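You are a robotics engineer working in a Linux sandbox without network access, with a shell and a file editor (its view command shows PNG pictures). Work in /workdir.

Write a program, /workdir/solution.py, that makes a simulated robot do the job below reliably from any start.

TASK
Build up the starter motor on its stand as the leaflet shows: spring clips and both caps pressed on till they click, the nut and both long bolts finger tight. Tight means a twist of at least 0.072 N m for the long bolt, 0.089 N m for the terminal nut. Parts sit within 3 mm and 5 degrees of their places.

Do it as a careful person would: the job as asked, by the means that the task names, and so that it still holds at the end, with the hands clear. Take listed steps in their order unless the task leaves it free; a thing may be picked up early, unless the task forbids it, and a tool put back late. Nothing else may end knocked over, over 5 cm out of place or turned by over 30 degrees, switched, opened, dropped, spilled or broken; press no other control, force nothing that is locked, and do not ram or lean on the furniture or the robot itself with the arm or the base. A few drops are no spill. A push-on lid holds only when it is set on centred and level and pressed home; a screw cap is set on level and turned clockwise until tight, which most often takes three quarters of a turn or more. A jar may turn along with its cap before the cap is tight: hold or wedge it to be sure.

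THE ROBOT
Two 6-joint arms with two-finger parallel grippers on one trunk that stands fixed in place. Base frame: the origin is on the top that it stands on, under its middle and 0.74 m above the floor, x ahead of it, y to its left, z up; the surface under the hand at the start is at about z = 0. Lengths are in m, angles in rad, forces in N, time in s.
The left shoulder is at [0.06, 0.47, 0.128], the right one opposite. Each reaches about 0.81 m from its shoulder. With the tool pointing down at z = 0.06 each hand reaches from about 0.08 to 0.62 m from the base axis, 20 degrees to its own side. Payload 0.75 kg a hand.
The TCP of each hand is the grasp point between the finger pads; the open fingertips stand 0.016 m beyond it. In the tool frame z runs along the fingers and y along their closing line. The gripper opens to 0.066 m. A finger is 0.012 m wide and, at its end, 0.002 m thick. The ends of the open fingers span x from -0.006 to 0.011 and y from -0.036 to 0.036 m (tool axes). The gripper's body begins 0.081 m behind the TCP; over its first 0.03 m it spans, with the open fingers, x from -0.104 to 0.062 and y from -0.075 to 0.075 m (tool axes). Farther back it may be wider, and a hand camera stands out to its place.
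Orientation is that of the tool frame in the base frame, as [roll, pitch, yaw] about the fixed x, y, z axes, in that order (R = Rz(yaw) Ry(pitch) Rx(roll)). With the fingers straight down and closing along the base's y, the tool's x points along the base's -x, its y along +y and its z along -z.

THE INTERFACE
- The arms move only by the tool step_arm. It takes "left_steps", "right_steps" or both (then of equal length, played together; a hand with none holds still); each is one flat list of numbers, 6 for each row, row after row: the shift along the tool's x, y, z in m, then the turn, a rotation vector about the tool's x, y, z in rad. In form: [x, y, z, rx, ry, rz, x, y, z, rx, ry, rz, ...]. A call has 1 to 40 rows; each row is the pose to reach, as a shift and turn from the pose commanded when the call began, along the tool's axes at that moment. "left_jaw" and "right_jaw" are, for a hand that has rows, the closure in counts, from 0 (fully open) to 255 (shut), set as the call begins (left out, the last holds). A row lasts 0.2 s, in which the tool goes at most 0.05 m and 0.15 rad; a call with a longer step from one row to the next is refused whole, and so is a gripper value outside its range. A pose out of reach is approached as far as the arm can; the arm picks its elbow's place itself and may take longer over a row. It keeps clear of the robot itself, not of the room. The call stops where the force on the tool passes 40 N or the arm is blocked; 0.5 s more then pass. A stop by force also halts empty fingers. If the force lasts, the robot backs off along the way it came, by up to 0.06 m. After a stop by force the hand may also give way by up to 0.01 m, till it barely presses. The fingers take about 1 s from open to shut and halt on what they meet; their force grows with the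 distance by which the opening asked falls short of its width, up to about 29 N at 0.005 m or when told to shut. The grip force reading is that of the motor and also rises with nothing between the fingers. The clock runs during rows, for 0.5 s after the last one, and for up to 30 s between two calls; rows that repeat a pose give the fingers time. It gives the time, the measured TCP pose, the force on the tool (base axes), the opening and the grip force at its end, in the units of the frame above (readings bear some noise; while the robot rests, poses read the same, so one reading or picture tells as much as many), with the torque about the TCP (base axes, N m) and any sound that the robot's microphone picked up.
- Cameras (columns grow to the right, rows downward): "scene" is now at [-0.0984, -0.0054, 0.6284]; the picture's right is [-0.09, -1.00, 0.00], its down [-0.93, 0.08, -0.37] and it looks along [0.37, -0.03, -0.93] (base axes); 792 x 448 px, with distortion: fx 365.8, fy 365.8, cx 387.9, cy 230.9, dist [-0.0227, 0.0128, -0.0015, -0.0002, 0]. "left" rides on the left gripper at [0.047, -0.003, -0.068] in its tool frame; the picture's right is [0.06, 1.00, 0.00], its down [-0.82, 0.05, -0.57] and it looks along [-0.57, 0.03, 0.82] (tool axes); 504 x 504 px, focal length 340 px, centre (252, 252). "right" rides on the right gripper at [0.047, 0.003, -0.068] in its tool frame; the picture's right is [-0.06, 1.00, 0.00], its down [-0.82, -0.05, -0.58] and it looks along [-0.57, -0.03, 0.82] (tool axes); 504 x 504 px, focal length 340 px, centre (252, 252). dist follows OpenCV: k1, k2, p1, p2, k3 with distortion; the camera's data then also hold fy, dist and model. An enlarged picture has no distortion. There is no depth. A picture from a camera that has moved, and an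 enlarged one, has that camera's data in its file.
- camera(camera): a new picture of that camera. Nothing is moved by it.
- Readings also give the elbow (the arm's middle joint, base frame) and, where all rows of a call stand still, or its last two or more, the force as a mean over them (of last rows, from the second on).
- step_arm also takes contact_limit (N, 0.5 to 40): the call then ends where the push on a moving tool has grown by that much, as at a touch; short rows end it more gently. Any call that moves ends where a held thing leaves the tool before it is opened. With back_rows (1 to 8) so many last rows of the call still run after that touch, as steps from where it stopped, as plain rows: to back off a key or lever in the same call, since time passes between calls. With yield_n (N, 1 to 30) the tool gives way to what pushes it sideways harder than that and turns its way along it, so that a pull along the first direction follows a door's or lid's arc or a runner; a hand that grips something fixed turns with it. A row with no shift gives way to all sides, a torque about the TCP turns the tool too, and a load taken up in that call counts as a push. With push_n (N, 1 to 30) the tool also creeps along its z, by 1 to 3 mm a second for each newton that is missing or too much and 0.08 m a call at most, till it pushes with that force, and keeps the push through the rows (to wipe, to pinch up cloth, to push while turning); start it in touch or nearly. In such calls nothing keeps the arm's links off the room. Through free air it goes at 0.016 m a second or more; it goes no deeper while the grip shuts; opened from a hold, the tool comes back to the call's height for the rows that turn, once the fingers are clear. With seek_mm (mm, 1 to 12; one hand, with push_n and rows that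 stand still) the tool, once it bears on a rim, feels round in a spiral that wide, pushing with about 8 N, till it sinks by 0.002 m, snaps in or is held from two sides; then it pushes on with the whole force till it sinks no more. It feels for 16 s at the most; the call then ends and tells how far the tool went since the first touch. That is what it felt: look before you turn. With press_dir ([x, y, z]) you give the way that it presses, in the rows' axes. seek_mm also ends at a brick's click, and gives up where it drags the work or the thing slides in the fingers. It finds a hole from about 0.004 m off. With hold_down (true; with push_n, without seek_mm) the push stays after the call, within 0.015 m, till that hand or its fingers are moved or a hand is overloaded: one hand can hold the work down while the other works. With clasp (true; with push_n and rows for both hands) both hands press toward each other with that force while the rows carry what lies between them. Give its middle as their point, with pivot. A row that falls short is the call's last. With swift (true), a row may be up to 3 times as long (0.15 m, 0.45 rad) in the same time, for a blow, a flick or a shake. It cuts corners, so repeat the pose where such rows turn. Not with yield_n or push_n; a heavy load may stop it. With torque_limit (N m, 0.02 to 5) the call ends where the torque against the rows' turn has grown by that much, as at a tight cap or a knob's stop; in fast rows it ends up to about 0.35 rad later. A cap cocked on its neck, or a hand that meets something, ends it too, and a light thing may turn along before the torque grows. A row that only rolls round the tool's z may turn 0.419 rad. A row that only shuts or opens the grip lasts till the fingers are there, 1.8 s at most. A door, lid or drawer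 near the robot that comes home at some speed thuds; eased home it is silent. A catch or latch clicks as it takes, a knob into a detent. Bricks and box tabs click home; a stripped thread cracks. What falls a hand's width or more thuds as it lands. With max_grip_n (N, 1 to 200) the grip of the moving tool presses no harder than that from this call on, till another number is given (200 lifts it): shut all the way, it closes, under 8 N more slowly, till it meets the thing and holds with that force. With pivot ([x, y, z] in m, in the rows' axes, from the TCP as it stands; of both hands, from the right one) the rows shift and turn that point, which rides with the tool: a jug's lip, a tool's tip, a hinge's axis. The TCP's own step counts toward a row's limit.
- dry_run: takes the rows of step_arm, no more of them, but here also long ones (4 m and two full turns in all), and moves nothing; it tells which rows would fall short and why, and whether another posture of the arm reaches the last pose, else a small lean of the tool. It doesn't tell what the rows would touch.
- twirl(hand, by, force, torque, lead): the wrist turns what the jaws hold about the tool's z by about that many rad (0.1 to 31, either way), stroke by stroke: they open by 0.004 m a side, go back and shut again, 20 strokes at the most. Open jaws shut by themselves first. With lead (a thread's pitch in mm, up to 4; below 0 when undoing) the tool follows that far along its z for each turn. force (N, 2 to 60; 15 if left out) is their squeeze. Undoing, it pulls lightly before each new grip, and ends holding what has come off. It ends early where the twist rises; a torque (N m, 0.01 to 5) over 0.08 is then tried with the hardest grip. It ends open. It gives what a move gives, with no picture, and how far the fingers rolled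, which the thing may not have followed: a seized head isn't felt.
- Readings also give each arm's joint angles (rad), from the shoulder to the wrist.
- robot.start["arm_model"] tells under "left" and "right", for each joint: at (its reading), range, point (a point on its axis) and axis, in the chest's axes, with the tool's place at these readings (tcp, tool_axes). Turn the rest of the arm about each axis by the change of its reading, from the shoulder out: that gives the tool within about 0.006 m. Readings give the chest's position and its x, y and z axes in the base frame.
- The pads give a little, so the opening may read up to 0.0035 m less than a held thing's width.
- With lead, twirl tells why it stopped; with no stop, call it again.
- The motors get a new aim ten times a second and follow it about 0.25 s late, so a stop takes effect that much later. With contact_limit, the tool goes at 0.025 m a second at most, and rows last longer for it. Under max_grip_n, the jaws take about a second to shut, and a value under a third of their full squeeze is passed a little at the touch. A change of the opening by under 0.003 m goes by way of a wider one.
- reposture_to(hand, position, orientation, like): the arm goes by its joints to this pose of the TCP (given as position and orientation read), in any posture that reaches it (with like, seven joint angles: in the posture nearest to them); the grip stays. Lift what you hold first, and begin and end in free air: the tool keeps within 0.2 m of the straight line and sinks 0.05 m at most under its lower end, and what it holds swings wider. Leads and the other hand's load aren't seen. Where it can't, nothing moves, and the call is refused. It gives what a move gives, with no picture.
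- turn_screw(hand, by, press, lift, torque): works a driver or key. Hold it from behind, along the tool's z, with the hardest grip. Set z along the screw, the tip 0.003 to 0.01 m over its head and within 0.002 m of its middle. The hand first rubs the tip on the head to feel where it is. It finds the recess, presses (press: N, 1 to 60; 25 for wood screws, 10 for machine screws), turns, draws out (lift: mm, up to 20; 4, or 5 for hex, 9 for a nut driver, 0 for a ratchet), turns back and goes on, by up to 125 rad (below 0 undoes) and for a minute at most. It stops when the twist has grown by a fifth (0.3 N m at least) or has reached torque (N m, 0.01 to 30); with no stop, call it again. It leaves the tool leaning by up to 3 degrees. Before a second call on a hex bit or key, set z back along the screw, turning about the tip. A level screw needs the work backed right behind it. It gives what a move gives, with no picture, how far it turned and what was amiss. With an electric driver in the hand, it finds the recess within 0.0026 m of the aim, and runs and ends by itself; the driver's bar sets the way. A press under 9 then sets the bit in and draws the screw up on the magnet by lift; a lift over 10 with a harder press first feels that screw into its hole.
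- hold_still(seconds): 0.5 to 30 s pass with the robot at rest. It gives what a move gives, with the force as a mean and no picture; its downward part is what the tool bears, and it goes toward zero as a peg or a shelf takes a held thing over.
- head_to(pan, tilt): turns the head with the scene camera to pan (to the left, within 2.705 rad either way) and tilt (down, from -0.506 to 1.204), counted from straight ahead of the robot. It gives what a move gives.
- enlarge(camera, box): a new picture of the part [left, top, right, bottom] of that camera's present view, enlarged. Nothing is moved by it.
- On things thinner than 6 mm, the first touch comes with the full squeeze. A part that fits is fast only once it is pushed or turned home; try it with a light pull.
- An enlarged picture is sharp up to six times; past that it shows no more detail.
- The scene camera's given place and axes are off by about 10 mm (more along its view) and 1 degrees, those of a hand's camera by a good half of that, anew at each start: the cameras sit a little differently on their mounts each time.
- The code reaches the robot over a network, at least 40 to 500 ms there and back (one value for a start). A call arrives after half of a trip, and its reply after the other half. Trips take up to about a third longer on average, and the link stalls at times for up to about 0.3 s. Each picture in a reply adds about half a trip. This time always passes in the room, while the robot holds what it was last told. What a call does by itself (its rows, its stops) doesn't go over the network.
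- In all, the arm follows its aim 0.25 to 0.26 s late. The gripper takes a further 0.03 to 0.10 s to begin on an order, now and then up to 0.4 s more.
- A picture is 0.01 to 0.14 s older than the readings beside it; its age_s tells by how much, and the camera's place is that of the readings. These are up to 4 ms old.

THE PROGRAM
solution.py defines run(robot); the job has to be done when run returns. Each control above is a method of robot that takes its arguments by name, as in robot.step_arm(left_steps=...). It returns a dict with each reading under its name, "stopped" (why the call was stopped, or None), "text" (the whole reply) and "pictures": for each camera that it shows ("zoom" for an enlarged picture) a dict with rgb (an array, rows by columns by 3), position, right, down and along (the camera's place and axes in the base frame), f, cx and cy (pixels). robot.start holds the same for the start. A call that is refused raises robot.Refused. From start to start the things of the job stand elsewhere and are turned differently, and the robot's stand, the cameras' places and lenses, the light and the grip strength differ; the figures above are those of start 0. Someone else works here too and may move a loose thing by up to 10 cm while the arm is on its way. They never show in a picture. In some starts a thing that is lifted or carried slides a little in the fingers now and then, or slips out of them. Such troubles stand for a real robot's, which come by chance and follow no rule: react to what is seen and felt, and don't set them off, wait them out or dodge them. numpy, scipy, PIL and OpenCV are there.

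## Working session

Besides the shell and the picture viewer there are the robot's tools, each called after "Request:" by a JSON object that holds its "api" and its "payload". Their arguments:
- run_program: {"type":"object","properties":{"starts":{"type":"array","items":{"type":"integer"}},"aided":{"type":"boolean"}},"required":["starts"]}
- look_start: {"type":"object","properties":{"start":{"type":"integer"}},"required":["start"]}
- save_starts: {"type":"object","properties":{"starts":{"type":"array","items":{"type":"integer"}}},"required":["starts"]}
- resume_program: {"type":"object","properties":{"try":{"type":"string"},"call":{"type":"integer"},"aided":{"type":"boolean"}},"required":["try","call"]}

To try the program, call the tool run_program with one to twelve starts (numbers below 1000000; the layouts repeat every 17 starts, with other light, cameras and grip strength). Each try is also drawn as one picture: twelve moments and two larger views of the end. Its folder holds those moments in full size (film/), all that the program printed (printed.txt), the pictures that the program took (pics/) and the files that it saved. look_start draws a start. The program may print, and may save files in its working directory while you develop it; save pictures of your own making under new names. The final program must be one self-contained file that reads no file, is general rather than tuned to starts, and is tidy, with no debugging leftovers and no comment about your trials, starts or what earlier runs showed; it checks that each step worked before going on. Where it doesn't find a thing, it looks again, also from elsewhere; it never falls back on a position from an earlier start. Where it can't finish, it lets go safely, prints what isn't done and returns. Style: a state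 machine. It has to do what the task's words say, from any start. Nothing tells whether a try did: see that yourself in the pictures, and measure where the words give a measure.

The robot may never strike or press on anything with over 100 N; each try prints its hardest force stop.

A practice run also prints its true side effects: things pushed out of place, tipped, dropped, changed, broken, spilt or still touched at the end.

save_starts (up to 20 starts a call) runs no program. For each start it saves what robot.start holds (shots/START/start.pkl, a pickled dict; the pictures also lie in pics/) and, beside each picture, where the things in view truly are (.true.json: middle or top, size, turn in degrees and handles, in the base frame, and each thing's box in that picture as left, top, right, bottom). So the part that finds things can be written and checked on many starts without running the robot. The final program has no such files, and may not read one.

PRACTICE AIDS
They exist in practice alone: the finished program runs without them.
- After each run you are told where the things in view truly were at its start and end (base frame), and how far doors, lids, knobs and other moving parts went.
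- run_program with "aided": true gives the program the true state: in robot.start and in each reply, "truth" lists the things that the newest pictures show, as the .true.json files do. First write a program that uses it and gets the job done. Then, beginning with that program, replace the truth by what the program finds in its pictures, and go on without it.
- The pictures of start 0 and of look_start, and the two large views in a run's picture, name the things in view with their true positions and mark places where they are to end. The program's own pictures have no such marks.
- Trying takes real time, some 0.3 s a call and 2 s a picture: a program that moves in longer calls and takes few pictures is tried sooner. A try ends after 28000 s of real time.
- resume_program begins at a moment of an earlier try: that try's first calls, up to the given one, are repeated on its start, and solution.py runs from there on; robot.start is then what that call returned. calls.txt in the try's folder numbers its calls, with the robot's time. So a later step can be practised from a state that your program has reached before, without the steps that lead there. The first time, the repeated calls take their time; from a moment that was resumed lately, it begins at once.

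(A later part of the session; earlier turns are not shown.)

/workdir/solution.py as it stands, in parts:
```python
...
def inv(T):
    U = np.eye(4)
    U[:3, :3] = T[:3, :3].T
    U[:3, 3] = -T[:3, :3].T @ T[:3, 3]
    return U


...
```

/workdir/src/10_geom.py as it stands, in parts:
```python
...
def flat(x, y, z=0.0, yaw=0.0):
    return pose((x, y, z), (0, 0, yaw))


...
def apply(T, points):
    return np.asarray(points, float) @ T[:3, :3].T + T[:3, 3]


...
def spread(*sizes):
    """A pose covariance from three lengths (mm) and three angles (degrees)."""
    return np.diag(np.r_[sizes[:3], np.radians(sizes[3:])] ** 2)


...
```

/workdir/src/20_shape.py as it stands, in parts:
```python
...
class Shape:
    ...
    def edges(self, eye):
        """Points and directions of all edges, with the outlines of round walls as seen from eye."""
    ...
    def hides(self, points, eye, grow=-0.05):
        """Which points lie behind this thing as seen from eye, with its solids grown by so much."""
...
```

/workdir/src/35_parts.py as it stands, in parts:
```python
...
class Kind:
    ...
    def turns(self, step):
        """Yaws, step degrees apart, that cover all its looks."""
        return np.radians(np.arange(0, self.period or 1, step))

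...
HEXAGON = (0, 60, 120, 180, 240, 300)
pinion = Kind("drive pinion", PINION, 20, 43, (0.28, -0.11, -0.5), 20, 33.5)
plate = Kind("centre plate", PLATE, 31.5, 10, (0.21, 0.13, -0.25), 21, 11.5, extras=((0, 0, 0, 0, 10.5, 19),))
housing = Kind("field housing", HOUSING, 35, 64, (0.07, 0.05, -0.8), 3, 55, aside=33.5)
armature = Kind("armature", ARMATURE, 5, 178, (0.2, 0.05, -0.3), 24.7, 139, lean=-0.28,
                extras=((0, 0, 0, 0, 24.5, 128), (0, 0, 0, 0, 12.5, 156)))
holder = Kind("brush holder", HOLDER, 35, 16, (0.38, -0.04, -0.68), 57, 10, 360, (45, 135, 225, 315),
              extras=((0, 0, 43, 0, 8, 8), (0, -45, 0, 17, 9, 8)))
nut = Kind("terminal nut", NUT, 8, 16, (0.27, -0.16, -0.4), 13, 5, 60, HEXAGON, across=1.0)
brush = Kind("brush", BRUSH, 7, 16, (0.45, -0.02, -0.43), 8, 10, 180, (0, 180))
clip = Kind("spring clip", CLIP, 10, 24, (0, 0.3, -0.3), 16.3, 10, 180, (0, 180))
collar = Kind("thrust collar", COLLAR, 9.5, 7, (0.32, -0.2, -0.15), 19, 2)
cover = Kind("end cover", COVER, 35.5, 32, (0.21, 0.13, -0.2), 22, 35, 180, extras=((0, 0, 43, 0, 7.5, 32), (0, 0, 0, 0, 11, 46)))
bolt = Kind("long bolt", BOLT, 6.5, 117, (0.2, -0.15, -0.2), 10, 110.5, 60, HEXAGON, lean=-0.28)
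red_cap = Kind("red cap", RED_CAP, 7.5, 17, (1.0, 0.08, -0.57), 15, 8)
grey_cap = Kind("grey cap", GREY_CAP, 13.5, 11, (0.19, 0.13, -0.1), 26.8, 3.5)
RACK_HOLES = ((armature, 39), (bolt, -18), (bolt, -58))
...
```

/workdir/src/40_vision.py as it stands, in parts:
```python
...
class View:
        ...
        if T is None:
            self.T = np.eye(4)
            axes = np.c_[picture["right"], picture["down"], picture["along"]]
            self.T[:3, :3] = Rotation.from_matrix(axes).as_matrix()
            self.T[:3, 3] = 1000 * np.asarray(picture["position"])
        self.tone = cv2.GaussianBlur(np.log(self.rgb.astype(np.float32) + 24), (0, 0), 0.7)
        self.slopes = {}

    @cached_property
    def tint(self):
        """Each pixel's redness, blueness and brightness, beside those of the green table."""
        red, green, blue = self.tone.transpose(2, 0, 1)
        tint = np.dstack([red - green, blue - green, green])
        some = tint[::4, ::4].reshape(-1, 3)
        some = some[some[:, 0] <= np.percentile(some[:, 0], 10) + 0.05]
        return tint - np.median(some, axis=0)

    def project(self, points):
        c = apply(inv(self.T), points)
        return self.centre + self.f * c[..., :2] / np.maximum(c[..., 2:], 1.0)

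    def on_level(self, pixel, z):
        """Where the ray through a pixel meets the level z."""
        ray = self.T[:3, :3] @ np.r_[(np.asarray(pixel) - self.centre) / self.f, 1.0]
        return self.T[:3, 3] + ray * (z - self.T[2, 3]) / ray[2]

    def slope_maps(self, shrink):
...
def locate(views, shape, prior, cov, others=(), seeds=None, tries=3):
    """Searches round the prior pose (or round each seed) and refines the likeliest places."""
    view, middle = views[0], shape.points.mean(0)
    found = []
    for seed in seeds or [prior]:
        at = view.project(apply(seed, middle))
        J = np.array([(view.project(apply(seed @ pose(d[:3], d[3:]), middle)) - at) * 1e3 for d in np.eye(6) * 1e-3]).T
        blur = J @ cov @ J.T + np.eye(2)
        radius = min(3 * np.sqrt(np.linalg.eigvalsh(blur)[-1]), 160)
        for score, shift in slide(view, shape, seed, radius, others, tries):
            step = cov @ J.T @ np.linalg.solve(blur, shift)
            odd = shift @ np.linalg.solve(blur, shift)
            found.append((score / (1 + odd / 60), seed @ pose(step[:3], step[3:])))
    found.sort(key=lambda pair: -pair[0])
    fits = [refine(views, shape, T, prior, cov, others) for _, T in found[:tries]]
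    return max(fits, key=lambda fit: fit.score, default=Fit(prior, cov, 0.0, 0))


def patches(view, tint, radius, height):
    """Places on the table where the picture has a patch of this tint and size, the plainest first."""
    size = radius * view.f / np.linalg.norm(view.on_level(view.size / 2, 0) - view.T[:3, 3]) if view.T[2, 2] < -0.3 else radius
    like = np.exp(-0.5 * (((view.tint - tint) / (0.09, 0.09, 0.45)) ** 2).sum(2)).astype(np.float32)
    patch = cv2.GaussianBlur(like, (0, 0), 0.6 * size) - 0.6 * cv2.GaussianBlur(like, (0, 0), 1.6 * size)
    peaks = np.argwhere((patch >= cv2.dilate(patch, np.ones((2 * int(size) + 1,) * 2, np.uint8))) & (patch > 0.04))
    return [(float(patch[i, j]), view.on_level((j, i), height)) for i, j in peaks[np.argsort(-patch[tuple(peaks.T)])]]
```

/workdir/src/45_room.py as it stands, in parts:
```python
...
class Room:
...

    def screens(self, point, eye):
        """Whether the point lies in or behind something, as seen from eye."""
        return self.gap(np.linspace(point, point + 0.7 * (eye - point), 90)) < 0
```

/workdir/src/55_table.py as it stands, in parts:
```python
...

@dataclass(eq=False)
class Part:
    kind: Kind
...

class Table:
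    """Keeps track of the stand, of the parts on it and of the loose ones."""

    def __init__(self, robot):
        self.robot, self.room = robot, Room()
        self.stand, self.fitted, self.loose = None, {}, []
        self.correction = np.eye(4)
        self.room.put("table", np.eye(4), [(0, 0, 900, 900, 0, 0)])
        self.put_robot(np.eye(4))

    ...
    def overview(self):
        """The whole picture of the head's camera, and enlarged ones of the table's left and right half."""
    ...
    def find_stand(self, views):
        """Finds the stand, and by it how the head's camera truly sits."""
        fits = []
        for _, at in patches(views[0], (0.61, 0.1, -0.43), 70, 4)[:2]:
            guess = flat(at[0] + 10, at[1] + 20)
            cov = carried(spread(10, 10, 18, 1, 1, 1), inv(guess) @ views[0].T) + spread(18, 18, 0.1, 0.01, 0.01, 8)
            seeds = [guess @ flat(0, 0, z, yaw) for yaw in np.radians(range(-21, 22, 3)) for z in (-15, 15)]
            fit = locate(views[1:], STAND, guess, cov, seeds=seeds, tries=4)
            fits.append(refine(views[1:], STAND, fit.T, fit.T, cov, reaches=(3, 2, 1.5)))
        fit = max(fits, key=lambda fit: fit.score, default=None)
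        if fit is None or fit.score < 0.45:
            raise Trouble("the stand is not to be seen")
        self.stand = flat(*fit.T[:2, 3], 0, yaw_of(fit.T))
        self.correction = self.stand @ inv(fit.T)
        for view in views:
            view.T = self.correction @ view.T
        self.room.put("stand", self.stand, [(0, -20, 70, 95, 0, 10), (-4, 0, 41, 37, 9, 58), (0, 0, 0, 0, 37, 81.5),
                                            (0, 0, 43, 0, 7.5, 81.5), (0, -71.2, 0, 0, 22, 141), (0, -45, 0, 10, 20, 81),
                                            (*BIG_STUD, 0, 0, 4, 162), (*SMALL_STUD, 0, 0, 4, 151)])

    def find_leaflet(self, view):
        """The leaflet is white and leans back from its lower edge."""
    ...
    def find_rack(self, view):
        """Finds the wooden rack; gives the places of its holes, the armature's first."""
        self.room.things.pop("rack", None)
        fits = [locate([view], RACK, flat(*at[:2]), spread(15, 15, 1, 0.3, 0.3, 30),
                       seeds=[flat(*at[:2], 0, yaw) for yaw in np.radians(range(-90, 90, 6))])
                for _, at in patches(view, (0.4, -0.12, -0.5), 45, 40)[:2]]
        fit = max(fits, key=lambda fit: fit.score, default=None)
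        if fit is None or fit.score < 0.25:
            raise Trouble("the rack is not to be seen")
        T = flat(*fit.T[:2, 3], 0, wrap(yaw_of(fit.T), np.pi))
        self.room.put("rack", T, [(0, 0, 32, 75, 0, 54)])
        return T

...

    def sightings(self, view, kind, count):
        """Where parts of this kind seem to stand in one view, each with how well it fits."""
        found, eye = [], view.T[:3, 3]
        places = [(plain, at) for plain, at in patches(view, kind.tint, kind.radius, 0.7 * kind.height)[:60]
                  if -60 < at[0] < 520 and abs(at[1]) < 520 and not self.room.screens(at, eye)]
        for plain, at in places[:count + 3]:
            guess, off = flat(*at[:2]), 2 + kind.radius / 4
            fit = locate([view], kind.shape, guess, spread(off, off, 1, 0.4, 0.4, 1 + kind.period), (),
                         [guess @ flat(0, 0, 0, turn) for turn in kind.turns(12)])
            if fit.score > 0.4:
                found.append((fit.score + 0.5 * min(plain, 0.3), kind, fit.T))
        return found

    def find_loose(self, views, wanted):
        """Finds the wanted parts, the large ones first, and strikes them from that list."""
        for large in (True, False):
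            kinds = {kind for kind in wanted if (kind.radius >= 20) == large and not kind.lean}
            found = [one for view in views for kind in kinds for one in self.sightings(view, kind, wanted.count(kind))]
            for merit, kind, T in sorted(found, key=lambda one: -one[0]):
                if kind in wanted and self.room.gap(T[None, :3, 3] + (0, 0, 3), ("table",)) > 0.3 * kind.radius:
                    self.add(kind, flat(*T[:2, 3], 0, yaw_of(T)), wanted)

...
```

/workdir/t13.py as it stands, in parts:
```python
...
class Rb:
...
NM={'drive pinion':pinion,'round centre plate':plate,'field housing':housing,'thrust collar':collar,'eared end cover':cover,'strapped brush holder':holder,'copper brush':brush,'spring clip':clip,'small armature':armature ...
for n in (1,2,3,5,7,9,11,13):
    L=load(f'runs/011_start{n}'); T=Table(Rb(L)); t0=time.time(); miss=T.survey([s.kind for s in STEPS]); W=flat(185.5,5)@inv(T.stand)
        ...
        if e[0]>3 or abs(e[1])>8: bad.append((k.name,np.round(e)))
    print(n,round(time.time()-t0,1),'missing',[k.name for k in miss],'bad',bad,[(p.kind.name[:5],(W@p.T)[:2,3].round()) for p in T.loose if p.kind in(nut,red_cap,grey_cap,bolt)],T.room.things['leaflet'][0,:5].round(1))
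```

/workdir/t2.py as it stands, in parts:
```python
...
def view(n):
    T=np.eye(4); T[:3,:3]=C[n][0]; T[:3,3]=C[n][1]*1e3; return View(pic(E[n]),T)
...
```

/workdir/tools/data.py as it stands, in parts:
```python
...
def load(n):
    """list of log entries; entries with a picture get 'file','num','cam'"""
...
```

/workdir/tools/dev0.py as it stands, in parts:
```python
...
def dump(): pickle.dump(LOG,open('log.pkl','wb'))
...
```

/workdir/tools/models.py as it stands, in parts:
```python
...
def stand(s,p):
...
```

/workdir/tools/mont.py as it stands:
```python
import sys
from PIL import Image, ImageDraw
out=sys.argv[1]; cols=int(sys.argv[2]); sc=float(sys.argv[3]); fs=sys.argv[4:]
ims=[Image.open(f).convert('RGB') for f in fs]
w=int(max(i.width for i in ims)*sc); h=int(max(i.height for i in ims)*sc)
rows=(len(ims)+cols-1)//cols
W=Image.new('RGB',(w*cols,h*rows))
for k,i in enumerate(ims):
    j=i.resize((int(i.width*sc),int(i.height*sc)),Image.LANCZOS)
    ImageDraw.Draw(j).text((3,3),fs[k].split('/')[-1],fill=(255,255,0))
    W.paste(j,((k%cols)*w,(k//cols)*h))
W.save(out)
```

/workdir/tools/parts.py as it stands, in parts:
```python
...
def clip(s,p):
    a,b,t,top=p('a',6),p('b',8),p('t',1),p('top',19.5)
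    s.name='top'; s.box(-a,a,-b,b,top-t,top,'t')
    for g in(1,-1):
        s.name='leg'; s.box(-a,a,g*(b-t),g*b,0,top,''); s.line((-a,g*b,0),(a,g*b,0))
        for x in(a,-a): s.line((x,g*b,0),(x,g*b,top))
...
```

View /tmp/a.png

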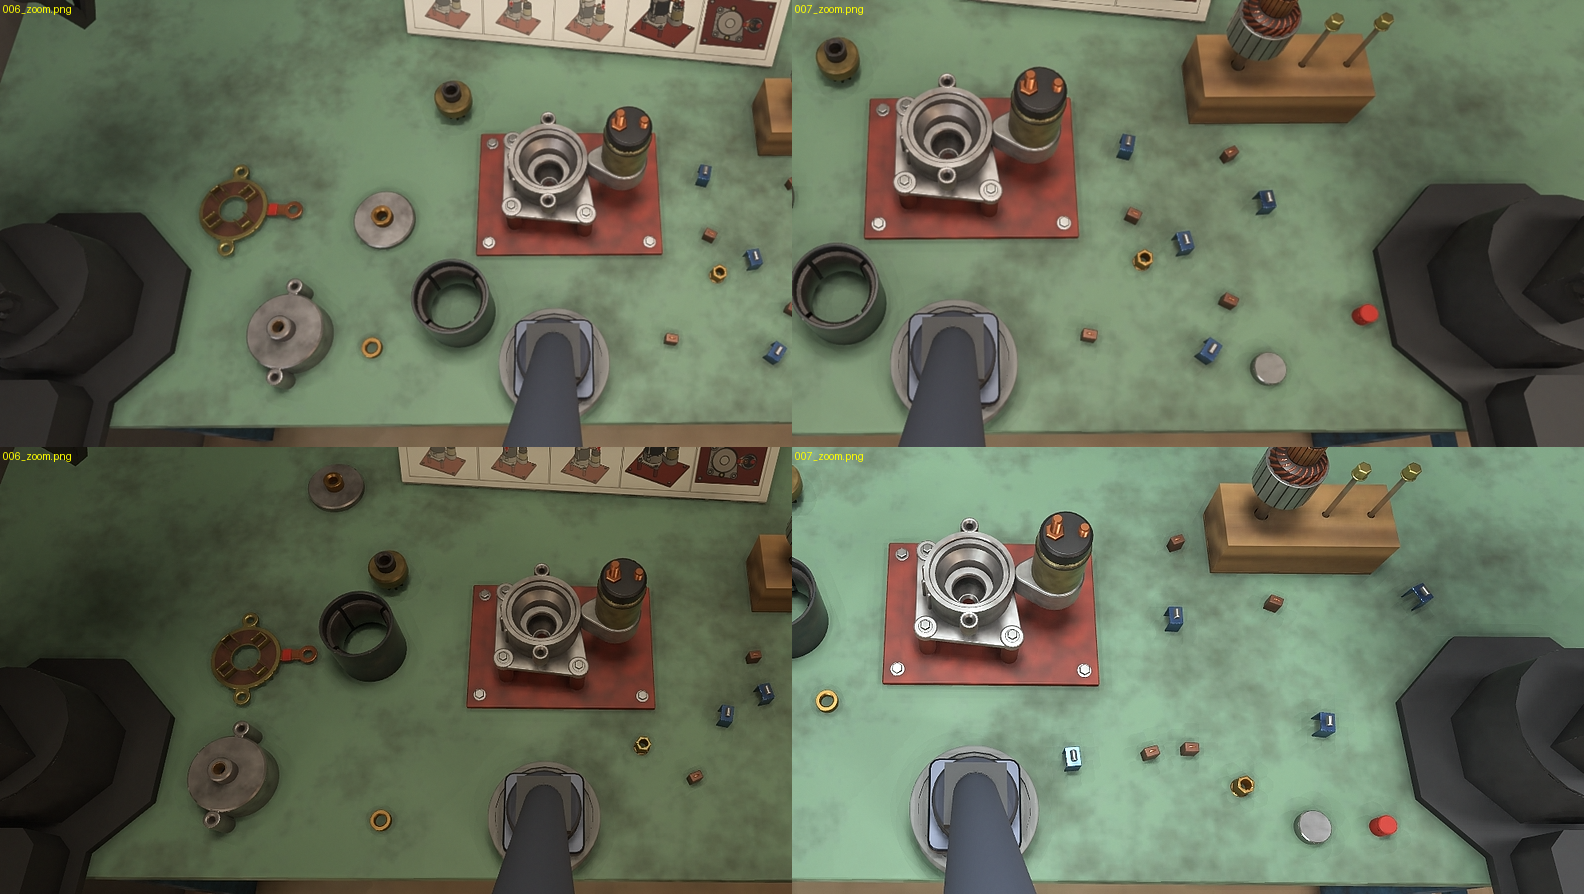

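```bash
cd /workdir && python - <<'E'
import re
s=open('src/40_vision.py').read()
s=s.replace('''        ray = self.T[:3, :3] @ np.r_[(np.asarray(pixel) - self.centre) / self.f, 1.0]
        return self.T[:3, 3] + ray * (z - self.T[2, 3]) / ray[2]
''','''        ray = (np.asarray(pixel) - self.centre) / self.f @ self.T[:3, :2].T + self.T[:3, 2]
        return self.T[:3, 3] + ray * (z - self.T[2, 3]) / np.minimum(ray[..., 2:], -0.05)
''')
s=s.replace('''    def project(self, points):''','''    @cached_property
    def covered(self):
        """How surely each pixel shows something else than the table."""
        red, blue, light = self.tint.transpose(2, 0, 1)
        return np.clip(np.hypot(red, blue) / 0.07 - 0.8, 0, 1).astype(np.float32)

    def project(self, points):''')
i=s.index('def patches(')
s=s[:i]+'''def patches(view, tint, radius, height):
    """Places on the table where the picture has a patch of this tint and size, the plainest first."""
    size = radius * view.f / np.linalg.norm(view.on_level(view.size / 2, 0) - view.T[:3, 3])
    like = view.covered / (1 + (((view.tint - tint) / (0.15, 0.15, 0.8)) ** 2).sum(2)).astype(np.float32)
    patch = cv2.GaussianBlur(like, (0, 0), 0.7 * size) - 0.8 * cv2.GaussianBlur(like, (0, 0), 1.6 * size)
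    peaks = np.argwhere((patch >= cv2.dilate(patch, np.ones((2 * int(size) + 1,) * 2, np.uint8))) & (patch > 0.04))
    return [view.on_level((j, i), height) for i, j in peaks[np.argsort(-patch[tuple(peaks.T)])]]


def silhouette(view, shape, T, ignored):
    """How well the shape covers a patch on the table and no more than it, and that patch's tint."""
    pixels = view.project(apply(T, shape.edges(apply(inv(T), view.T[:3, 3]))[0]))
    rim = max(2, int(4 * view.f / np.linalg.norm(T[:3, 3] - view.T[:3, 3])))
    low, high = np.clip([pixels.min(0) - 2 * rim, pixels.max(0) + 2 * rim], 0, view.size - 1).astype(int)
    step = 1 + (high - low).max() // 70
    x, y = np.meshgrid(*(np.arange(a, b + 1, step) for a, b in zip(low, high)))
    ground = view.on_level(np.c_[x.ravel(), y.ravel()], -1)
    inside = shape.hides(apply(inv(T), ground), apply(inv(T), view.T[:3, 3])).reshape(x.shape)
    if inside.sum() < 9:
        return 0.0, np.zeros(3)
    near = cv2.dilate(inside.astype(np.uint8), np.ones((2 * (rim // step + 1) + 1,) * 2, np.uint8)) > 0
    covered = view.covered[y, x]
    share = covered[inside].sum() / (inside.sum() + covered[near & ~inside].sum())
    return float(share), np.median(view.tint[y, x][inside], axis=0)
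'''.replace(', ignored','')
open('src/40_vision.py','w').write(s)
s=open('src/55_table.py').read()
s=s.replace('for _, at in patches(','for at in patches(')
a=s.index('    def sightings('); b=s.index('    def find_loose(')
s=s[:a]+'''    def sightings(self, view, kind, count):
        """Where parts of this kind seem to stand in one view, each with how well it fits."""
        found, eye = [], view.T[:3, 3]
        places = [at for at in patches(view, kind.tint, kind.radius, 0.6 * kind.height)[:80]
                  if -45 < at[0] < 520 and abs(at[1]) < 520 and not self.room.screens(at, eye)]
        for at in places[:count + 4]:
            guess, off = flat(*at[:2]), 2 + kind.radius / 4
            fit = locate([view], kind.shape, guess, spread(off, off, 1, 0.4, 0.4, 1 + kind.period), (),
                         [guess @ flat(0, 0, 0, turn) for turn in kind.turns(12)])
            share, tint = silhouette(view, kind.shape, fit.T)
            odd = np.linalg.norm((tint - kind.tint) / (0.3, 0.2, 2.0))
            DBG.append((kind.name, fit.T[:2, 3].round(), round(fit.score, 2), round(share, 2), tint.round(2), round(odd, 2)))
            if fit.score > 0.3 and share > 0.55:
                found.append((fit.score + share - 0.4 * odd, kind, fit.T))
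        return found

'''+s[b:]
s=s.replace('class Table:','DBG=[]\nclass Table:')
open('src/55_table.py','w').write(s)
s=open('t13.py').read()
s=s.replace("L=load(","DBG.clear(); L=load(").replace("for n in (1,2,3,5,7,9,11,13):","ALL={}\nfor n in map(int,sys.argv[1:] or (1,2,3,5,7,9,11,13)):")
s+='''    ALL[n]=(list(DBG),[(p.kind.name,p.T[:2,3].round()) for p in T.loose]); print('  rack',(W@flat(*T.room.things['rack'][0,:2]))[:2,3].round(),np.degrees(T.room.things['rack'][0,2]).round(1))
pickle.dump(ALL,open('/tmp/dbg.pkl','wb'))
'''
s=s.replace(",T.room.things['leaflet'][0,:5].round(1)","")
open('t13.py','w').write(s)
E
python t13.py
```

```text
1 9.0 missing ['brush'] bad [('brush', array([83., 62.]))] [('long ', array([ 260., -311.])), ('long ', array([ 260., -351.])), ('red c', array([  23., -292.])), ('grey ', array([ -20., -240.])), ('termi', array([  22., -212.]))]
  rack [ 259. -295.] -1.8
2 11.6 missing ['armature', 'long bolt', 'long bolt'] bad [('armature', array([99,  0])), ('long bolt', array([99,  0]))] [('red c', array([  44., -347.])), ('grey ', array([  -2., -260.])), ('termi', array([  93., -164.]))]
  rack [ -85. -191.] 0.2
3 7.2 missing [] bad [('armature', array([3., 0.]))] [('long ', array([ 260., -311.])), ('long ', array([ 260., -352.])), ('red c', array([ -18., -322.])), ('grey ', array([  25., -255.])), ('termi', array([ 75., -95.]))]
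  rack [ 258. -295.] -0.5
5 8.1 missing [] bad [] [('long ', array([ 260., -311.])), ('long ', array([ 260., -352.])), ('red c', array([ -16., -297.])), ('grey ', array([  40., -259.])), ('termi', array([-16., -79.]))]
  rack [ 258. -295.] -2.0
7 8.7 missing [] bad [('armature', array([3., 0.]))] [('long ', array([ 260., -311.])), ('long ', array([ 260., -351.])), ('red c', array([  -7., -333.])), ('grey ', array([  -8., -277.])), ('termi', array([  25., -223.]))]
  rack [ 258. -295.] -0.7
9 7.8 missing [] bad [('armature', array([4., 0.]))] [('long ', array([ 260., -310.])), ('long ', array([ 261., -351.])), ('red c', array([ 132., -300.])), ('grey ', array([  32., -277.])), ('termi', array([  83., -139.]))]
  rack [ 259. -294.] -0.0
11 7.9 missing [] bad [('armature', array([3., 0.]))] [('long ', array([ 261., -311.])), ('long ', array([ 260., -351.])), ('red c', array([  80., -312.])), ('grey ', array([  17., -280.])), ('termi', array([  27., -214.]))]
  rack [ 259. -295.] 0.9
13 7.2 missing [] bad [('armature', array([4., 0.]))] [('long ', array([ 261., -311.])), ('long ', array([ 261., -351.])), ('red c', array([  60., -326.])), ('grey ', array([  20., -155.])), ('termi', array([  91., -128.]))]
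  rack [ 260. -294.] -0.1
```

```bash
cd /workdir && python - <<'E'
import pickle,numpy as np
A=pickle.load(open('/tmp/dbg.pkl','rb'))
from collections import defaultdict
acc=defaultdict(list); rej=defaultdict(list)
for n,(D,L) in A.items():
    for k,p,sc,sh,t,odd in D:
        ok=any(k==k2 and np.linalg.norm(p-p2)<4 for k2,p2 in L)
        (acc if ok else rej)[k].append((sc,sh,odd,*t,sc+sh-0.4*odd, any(np.linalg.norm(p-p2)<12 for k2,p2 in L)))
np.set_printoptions(precision=2,suppress=True,linewidth=200)
for k in acc:
    a=np.array(acc[k]); r=np.array(rej[k]); free=r[r[:,-1]==0]
    print(k,len(a),'min',a.min(0)[:7],'med',np.median(a,0)[:7],'max',a.max(0)[2:6]); print('     best wrong on part',r[r[:,6].argmax()][:7],'free',free[free[:,6].argmax()][:7])
print([d for d in A[1][0] if d[0]=='brush'])
E
python -c "
import json
print([t['centre'] for t in json.load(open('/workdir/shots/1/pics/000_scene.true.json'))['things'] if 'brush' in t['name']])"
```

```text
field housing 16 min [ 0.38  0.53  0.04  0.08  0.04 -0.88  0.84] med [ 0.79  0.66  0.16  0.1   0.07 -0.81  1.4 ] max [ 0.31  0.13  0.09 -0.62]
     best wrong on part [0.56 0.83 0.65 0.19 0.08 0.18 1.13] free [0.56 0.83 0.65 0.19 0.08 0.18 1.13]
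centre plate 9 min [ 0.52  0.84  0.03  0.2   0.12 -0.39  1.34] med [ 0.59  0.95  0.06  0.21  0.12 -0.29  1.51] max [ 0.1   0.22  0.13 -0.04]
     best wrong on part [ 0.22  0.8   0.02  0.21  0.13 -0.21  1.01] free [ 0.22  0.8   0.02  0.21  0.13 -0.21  1.01]
end cover 8 min [ 0.54  0.86  0.03  0.2   0.12 -0.28  1.4 ] med [ 0.56  0.92  0.04  0.2   0.13 -0.24  1.46] max [ 0.05  0.21  0.14 -0.13]
     best wrong on part [ 0.31  0.73  0.08  0.2   0.12 -0.3   1.01] free [ 0.31  0.73  0.08  0.2   0.12 -0.3   1.01]
drive pinion 15 min [ 0.58  0.88  0.12  0.25 -0.21 -0.67  1.36] med [ 0.64  0.96  0.22  0.25 -0.15 -0.55  1.52] max [ 0.52  0.27 -0.12 -0.47]
     best wrong on part [0.68 0.73 1.06 0.19 0.08 0.19 0.99] free [0.68 0.73 1.06 0.19 0.08 0.19 0.99]
brush holder 8 min [ 0.52  0.87  0.28  0.35 -0.14 -0.67  1.2 ] med [ 0.57  0.89  0.43  0.37 -0.12 -0.64  1.29] max [ 0.49  0.38 -0.09 -0.61]
     best wrong on part [ 0.11  0.64  0.41  0.38 -0.12 -0.53  0.59] free [ 0.11  0.64  0.41  0.38 -0.12 -0.53  0.59]
brush 51 min [ 0.59  0.68  0.26  0.26 -0.04 -0.85  1.18] med [ 0.71  0.82  0.36  0.35 -0.02 -0.57  1.37] max [ 0.64  0.37 -0.   -0.17]
     best wrong on part [ 0.43  0.51  0.46  0.4  -0.11 -0.54  0.76] free [ 0.43  0.51  0.46  0.4  -0.11 -0.54  0.76]
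thrust collar 11 min [ 0.65  0.64  0.21  0.17 -0.3  -0.26  1.01] med [ 0.72  0.7   0.43  0.31 -0.25 -0.09  1.27] max [ 0.82  0.37 -0.07  0.3 ]
     best wrong on part [ 0.87  0.53  0.3   0.3  -0.23 -0.67  1.28] free [ 0.17  0.45  0.31  0.4  -0.17 -0.16  0.5 ]
spring clip 49 min [ 0.65  0.67  0.1  -0.07  0.17 -0.86  1.22] med [ 0.72  0.8   0.23 -0.03  0.27 -0.46  1.43] max [0.68 0.04 0.31 0.23]
     best wrong on part [ 0.39  0.45  0.48  0.12  0.25 -0.16  0.65] free [ 0.39  0.45  0.48  0.12  0.25 -0.16  0.65]
terminal nut 15 min [ 0.49  0.57  0.25  0.17 -0.29 -0.67  1.1 ] med [ 0.61  0.81  0.5   0.3  -0.25 -0.38  1.22] max [ 0.7   0.34 -0.06 -0.16]
     best wrong on part [ 0.41  0.79  0.39  0.2  -0.22 -0.4   1.04] free [ 0.41  0.79  0.39  0.2  -0.22 -0.4   1.04]
red cap 8 min [ 0.7   0.73  0.12  0.95  0.04 -0.64  1.37] med [ 0.73  0.77  0.21  0.98  0.04 -0.58  1.43] max [ 0.27  1.01  0.07 -0.54]
     best wrong on part [ 0.5   0.41  1.25  0.63  0.07 -0.95  0.41] free [ 0.5   0.41  1.25  0.63  0.07 -0.95  0.41]
grey cap 9 min [ 0.51  0.8   0.04  0.17  0.13 -0.05  1.31] med [0.58 0.83 0.1  0.18 0.14 0.04 1.37] max [0.26 0.19 0.15 0.34]
     best wrong on part [ 0.27  0.66  0.42  0.17  0.17 -0.84  0.76] free [ 0.27  0.66  0.42  0.17  0.17 -0.84  0.76]
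[('brush', array([  77., -162.]), 0.67, 0.87, array([ 0.34, -0.02, -0.31], dtype=float32), np.float64(0.38)), ('brush', array([174., 252.]), 0.36, 0.47, array([ 0.41, -0.08, -0.52], dtype=float32), np.float64(0.33)), ('brush', array([  11., -221.]), 0.6, 0.57, array([ 0.3 , -0.23, -0.67], dtype=float32), np.float64(1.16)), ('brush', array([ 186., -248.]), 0.68, 0.78, array([ 0.34, -0.01, -0.64], dtype=float32), np.float64(0.38)), ('brush', array([  77., -162.]), 0.69, 0.87, array([ 0.33, -0.02, -0.36], dtype=float32), np.float64(0.39)), ('brush', array([ 151., -316.]), 0.77, 0.81, array([ 0.33, -0.01, -0.56], dtype=float32), np.float64(0.4)), ('brush', array([  12., -222.]), 0.5, 0.55, array([ 0.37, -0.26, -0.63], dtype=float32), np.float64(1.24)), ('brush', array([ -39., -245.]), 0.31, 0.38, array([ 0.18,  0.13, -0.04], dtype=float32), np.float64(1.18)), ('brush', array([ 343., -293.]), 0.45, 0.41, array([0.21, 0.08, 0.12], dtype=float32), np.float64(0.98)), ('brush', array([ 375., -296.]), 0.51, 0.38, array([ 0.61,  0.11, -0.83], dtype=float32), np.float64(0.88)), ('brush', array([ -39., -245.]), 0.29, 0.38, array([ 0.18,  0.13, -0.05], dtype=float32), np.float64(1.18))]
[[0.165, 0.311, 0.008], [0.196, -0.233, 0.008], [0.085, -0.149, 0.008], [0.164, -0.302, 0.008], [0.116, -0.37, 0.008]]
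```

```bash
cd /workdir && python - <<'E'
s=open('src/55_table.py').read()
s=s.replace('DBG=[]\n','')
s=s.replace('''            DBG.append((kind.name, fit.T[:2, 3].round(), round(fit.score, 2), round(share, 2), tint.round(2), round(odd, 2)))
''','')
s=s.replace('''            odd = np.linalg.norm((tint - kind.tint) / (0.3, 0.2, 2.0))
            if fit.score > 0.3 and share > 0.55:
                found.append((fit.score + share - 0.4 * odd, kind, fit.T))
''','''            merit = fit.score + share - 0.4 * np.linalg.norm((tint - kind.tint) / (0.3, 0.2, 1.5))
            if fit.score > 0.35 and share > 0.5 and merit > 0.9:
                found.append((merit, kind, fit.T))
''')
s=s.replace('''        found, eye = [], view.T[:3, 3]
        places = [at for at in patches(view, kind.tint, kind.radius, 0.6 * kind.height)[:80]
                  if -45 < at[0] < 520 and abs(at[1]) < 520 and not self.room.screens(at, eye)]
        for at in places[:count + 4]:
''','''        found = []
        places = [at for at in patches(view, kind.tint, kind.radius, 0.6 * kind.height)[:80]
                  if not self.room.screens(at, view.T[:3, 3], ROBOT)]
        for at in places[:count + 4]:
''')
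s=s.replace('''T[None, :3, 3] + (0, 0, 3), ("table",))''','''T[None, :3, 3] + (0, 0, 3), ROBOT + ("table",))''')
s=s.replace('''@dataclass(eq=False)
class Part:''','''ROBOT = ("pole", "left", "right")


@dataclass(eq=False)
class Part:''')
open('src/55_table.py','w').write(s)
s=open('src/45_room.py').read()
s=s.replace('def screens(self, point, eye):','def screens(self, point, eye, without=()):').replace('(eye - point), 90)) < 0','(eye - point), 90), without) < 0')
open('src/45_room.py','w').write(s)
s=open('src/40_vision.py').read()
s=s.replace('''    return [view.on_level((j, i), height) for i, j in peaks[np.argsort(-patch[tuple(peaks.T)])]]
''','''    places = view.on_level(peaks[np.argsort(-patch[tuple(peaks.T)]), ::-1], height)
    return [at for at in places if -60 < at[0] < 540 and abs(at[1]) < 540]
''')
open('src/40_vision.py','w').write(s)
s=open('src/35_parts.py').read()
for a,b in [('(0.28, -0.11, -0.5)','(0.25, -0.15, -0.55)'),('(0.07, 0.05, -0.8)','(0.1, 0.07, -0.8)'),('(0.38, -0.04, -0.68)','(0.37, -0.11, -0.64)'),('(0.27, -0.16, -0.4)','(0.29, -0.22, -0.38)'),('(0.45, -0.02, -0.43)','(0.36, -0.02, -0.55)'),('(0, 0.3, -0.3)','(-0.02, 0.27, -0.4)'),('(0.32, -0.2, -0.15)','(0.31, -0.23, -0.1)'),('(1.0, 0.08, -0.57)','(0.98, 0.04, -0.57)'),('(0.19, 0.13, -0.1)','(0.18, 0.14, 0.0)')]:
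    assert a in s; s=s.replace(a,b)
open('src/35_parts.py','w').write(s)
s=open('t13.py').read()
s=s.replace("DBG.clear(); ","").replace("ALL[n]=(list(DBG),[(p.kind.name,p.T[:2,3].round()) for p in T.loose]); ","").replace("pickle.dump(ALL,open('/tmp/dbg.pkl','wb'))","")
s=s.replace("[(p.kind.name[:5],(W@p.T)[:2,3].round()) for p in T.loose if p.kind in(nut,red_cap,grey_cap,bolt)]","[(p.kind.name[:5],*(W@p.T)[:2,3].round().astype(int).tolist()) for p in T.loose if p.kind in(nut,red_cap,grey_cap)]")
open('t13.py','w').write(s)
E
python t13.py
```

```text
1 9.0 missing [] bad [] [('red c', 23, -292), ('grey ', -20, -240), ('termi', 22, -212)]
  rack [ 259. -295.] -1.8
2 8.8 missing ['armature', 'long bolt', 'long bolt'] bad [('armature', array([99,  0])), ('long bolt', array([99,  0]))] [('red c', 43, -347), ('grey ', -2, -260), ('termi', 93, -164)]
  rack [ -85. -191.] 0.2
3 8.9 missing [] bad [('armature', array([3., 0.]))] [('red c', -18, -322), ('termi', 75, -95), ('grey ', 25, -255)]
  rack [ 258. -295.] -0.5
5 9.4 missing [] bad [] [('red c', -16, -297), ('grey ', 40, -259), ('termi', -16, -79)]
  rack [ 258. -295.] -2.0
7 10.3 missing [] bad [('armature', array([3., 0.])), ('brush', array([103.,  45.]))] [('red c', -7, -333), ('grey ', -8, -277), ('termi', 25, -223)]
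  rack [ 258. -295.] -0.7
9 10.9 missing [] bad [('armature', array([4., 0.]))] [('red c', 132, -300), ('termi', 83, -139), ('grey ', 32, -277)]
  rack [ 259. -294.] -0.0
11 9.9 missing [] bad [('armature', array([3., 0.]))] [('red c', 80, -312), ('termi', 27, -214), ('grey ', 17, -280)]
  rack [ 259. -295.] 0.9
13 8.6 missing [] bad [('armature', array([4., 0.]))] [('red c', 60, -326), ('grey ', 20, -155), ('termi', 91, -128)]
  rack [ 260. -294.] -0.1
```

```bash
cd /workdir && ls runs/00[2-9]*/pics | head -60; ls pics 2>/dev/null | head; grep -il leaflet exp*.py
```

```text
runs/002_start0/pics:
000_left.json
000_left.png
000_right.json
000_right.png
000_scene.json
000_scene.png
002_scene.json
002_scene.png
003_zoom.json
003_zoom.png

runs/003_start0/pics:
000_left.json
000_left.png
000_right.json
000_right.png
000_scene.json
000_scene.png
002_zoom.json
002_zoom.png
003_zoom.json
003_zoom.png
004_zoom.json
004_zoom.png
005_zoom.json
005_zoom.png
006_zoom.json
006_zoom.png
007_zoom.json
007_zoom.png
009_scene.json
009_scene.png
010_zoom.json
010_zoom.png
011_zoom.json
011_zoom.png
012_zoom.json
012_zoom.png
013_zoom.json
013_zoom.png
014_zoom.json
014_zoom.png
015_zoom.json
015_zoom.png
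016_zoom.json
016_zoom.png

runs/004_start0/pics:
000_left.json
000_left.png
000_right.json
000_right.png
000_scene.json
000_scene.png
053_right.json
053_right.png
054_zoom.json
054_zoom.png
055_scene.json
```

```bash
cd /workdir && python - <<'E'
s=open('src/55_table.py').read()
s=s.replace('''patches(view, (0.4, -0.12, -0.5), 45, 40)[:2]]
        fit = max(fits, key=lambda fit: fit.score, default=None)''','''patches(view, (0.4, -0.12, -0.5), 45, 40)[:3]]
        fit = max((fit for fit in fits if fit.T[0, 3] > -20), key=lambda fit: fit.score, default=None)''')
open('src/55_table.py','w').write(s)
E
cat > /tmp/t.py <<'E'
import sys; sys.path.insert(0,'/workdir/tools')
exec(open('t13.py').read().split('ALL={}')[0])
L=load('runs/011_start7'); T=Table(Rb(L)); V=T.overview(); T.find_stand(V); T.find_leaflet(V[0]); T.find_rack(V[2])
for k in (brush,nut,clip):
  for v in V[1:]:
    print(k.name,[(round(m,2),*U[:2,3].round()) for m,_,U in T.sightings(v,k,4)])
print([ (t['centre']) for t in json.load(open('shots/7/pics/000_scene.true.json'))['things'] if 'copper' in t['name']],T.stand[:2,3])
E
python /tmp/t.py | sed 's/np.float64//g'; python t13.py 2; python tools/mont.py /tmp/a.png 6 0.33 runs/003_start0/pics/0*zoom.png
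```

```text
brush [((1.5), (66.0), (-191.0)), ((1.34), (263.0), (-198.0)), ((1.48), (62.0), (-157.0))]
brush [((1.05), (-47.0), (-272.0)), ((0.97), (-47.0), (-213.0)), ((1.02), (-47.0), (-252.0)), ((0.92), (-47.0), (-161.0))]
terminal nut []
terminal nut [((1.11), (334.0), (166.0)), ((1.32), (34.0), (-231.0)), ((1.06), (342.0), (-435.0)), ((1.08), (343.0), (-387.0))]
spring clip [((1.57), (185.0), (-188.0)), ((1.33), (56.0), (-90.0)), ((0.92), (-49.0), (278.0))]
spring clip [((1.22), (-52.0), (-305.0)), ((1.14), (-52.0), (-291.0)), ((1.14), (-52.0), (-350.0)), ((1.58), (185.0), (-188.0)), ((1.56), (87.0), (-306.0)), ((1.34), (56.0), (-90.0)), ((1.25), (207.0), (-412.0))]
[[0.054, -0.148, 0.008], [0.255, -0.189, 0.008], [0.057, -0.182, 0.008], [0.194, -0.272, 0.008]] [195.0865  -3.9943]
2 10.4 missing [] bad [('armature', array([6., 0.]))] [('red c', 43, -347), ('grey ', -2, -260), ('termi', 93, -164)]
  rack [ 260. -294.] 0.1
```

View /tmp/a.png

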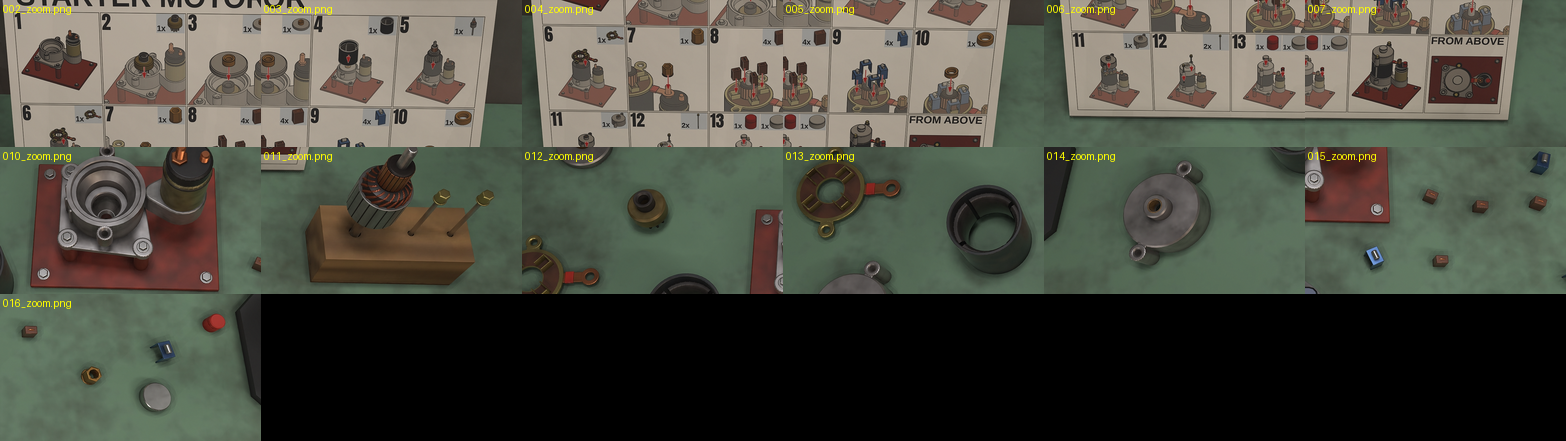

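```bash
cd /workdir && python - <<'E'
s=open('src/40_vision.py').read()
s=s.replace('''    def project(self, points):''','''    @cached_property
    def table(self):
        """Which pixels lie within the outline of the table."""
        bare = cv2.morphologyEx((self.covered < 0.1).astype(np.uint8), cv2.MORPH_OPEN, np.ones((5, 5), np.uint8))
        outline = max(cv2.findContours(bare, cv2.RETR_EXTERNAL, cv2.CHAIN_APPROX_SIMPLE)[0], key=cv2.contourArea)
        return cv2.erode(cv2.fillConvexPoly(np.zeros_like(bare), cv2.convexHull(outline), 1), np.ones((5, 5), np.uint8))

    def project(self, points):''')
s=s.replace("like = view.covered / (1","like = view.covered * view.table / (1")
s=s.replace('''    places = view.on_level(peaks[np.argsort(-patch[tuple(peaks.T)]), ::-1], height)
    return [at for at in places if -60 < at[0] < 540 and abs(at[1]) < 540]
''','''    places = view.on_level(peaks[np.argsort(-patch[tuple(peaks.T)]), ::-1], height)
    return [at for at in places if at[0] < 540 and abs(at[1]) < 540]
''')
open('src/40_vision.py','w').write(s)
s=open('src/55_table.py').read()
s=s.replace('max((fit for fit in fits if fit.T[0, 3] > -20), key','max(fits, key')
open('src/55_table.py','w').write(s)
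E
python t13.py; python - <<'E'
import cv2,numpy as np
a=cv2.imread('/workdir/runs/003_start0/pics/004_zoom.png'); b=cv2.imread('/workdir/runs/003_start0/pics/005_zoom.png'); c=cv2.imread('/workdir/runs/003_start0/pics/006_zoom.png')
im=np.hstack([a[80:345,60:790],b[80:345,170:720]])
cv2.imwrite('/tmp/a.png',cv2.resize(im,None,fx=1.25,fy=1.25,interpolation=cv2.INTER_CUBIC))
E
```

```text
1 11.9 missing [] bad [] [('red c', 23, -292), ('grey ', -20, -240), ('termi', 22, -212)]
  rack [ 259. -295.] -1.8
2 9.3 missing [] bad [('armature', array([6., 0.]))] [('red c', 43, -347), ('grey ', -2, -260), ('termi', 93, -164)]
  rack [ 260. -294.] 0.1
3 8.5 missing [] bad [('armature', array([3., 0.]))] [('red c', -18, -322), ('termi', 75, -95), ('grey ', 25, -255)]
  rack [ 258. -295.] -0.5
5 9.5 missing [] bad [] [('red c', -16, -297), ('grey ', 40, -259), ('termi', -16, -79)]
  rack [ 258. -295.] -2.0
7 8.9 missing [] bad [] [('red c', -7, -333), ('grey ', -8, -277), ('termi', 25, -223)]
  rack [ 258. -295.] -0.7
9 9.2 missing [] bad [('armature', array([4., 0.])), ('end cover', array([  0., -19.]))] [('red c', 132, -300), ('termi', 83, -139), ('grey ', 32, -277)]
  rack [ 259. -294.] -0.0
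11 9.0 missing [] bad [('armature', array([3., 0.]))] [('red c', 80, -312), ('termi', 27, -214), ('grey ', 17, -280)]
  rack [ 259. -295.] 0.9
13 8.8 missing [] bad [('armature', array([4., 0.]))] [('red c', 60, -326), ('grey ', 20, -155), ('termi', 91, -128)]
  rack [ 260. -294.] -0.1
```

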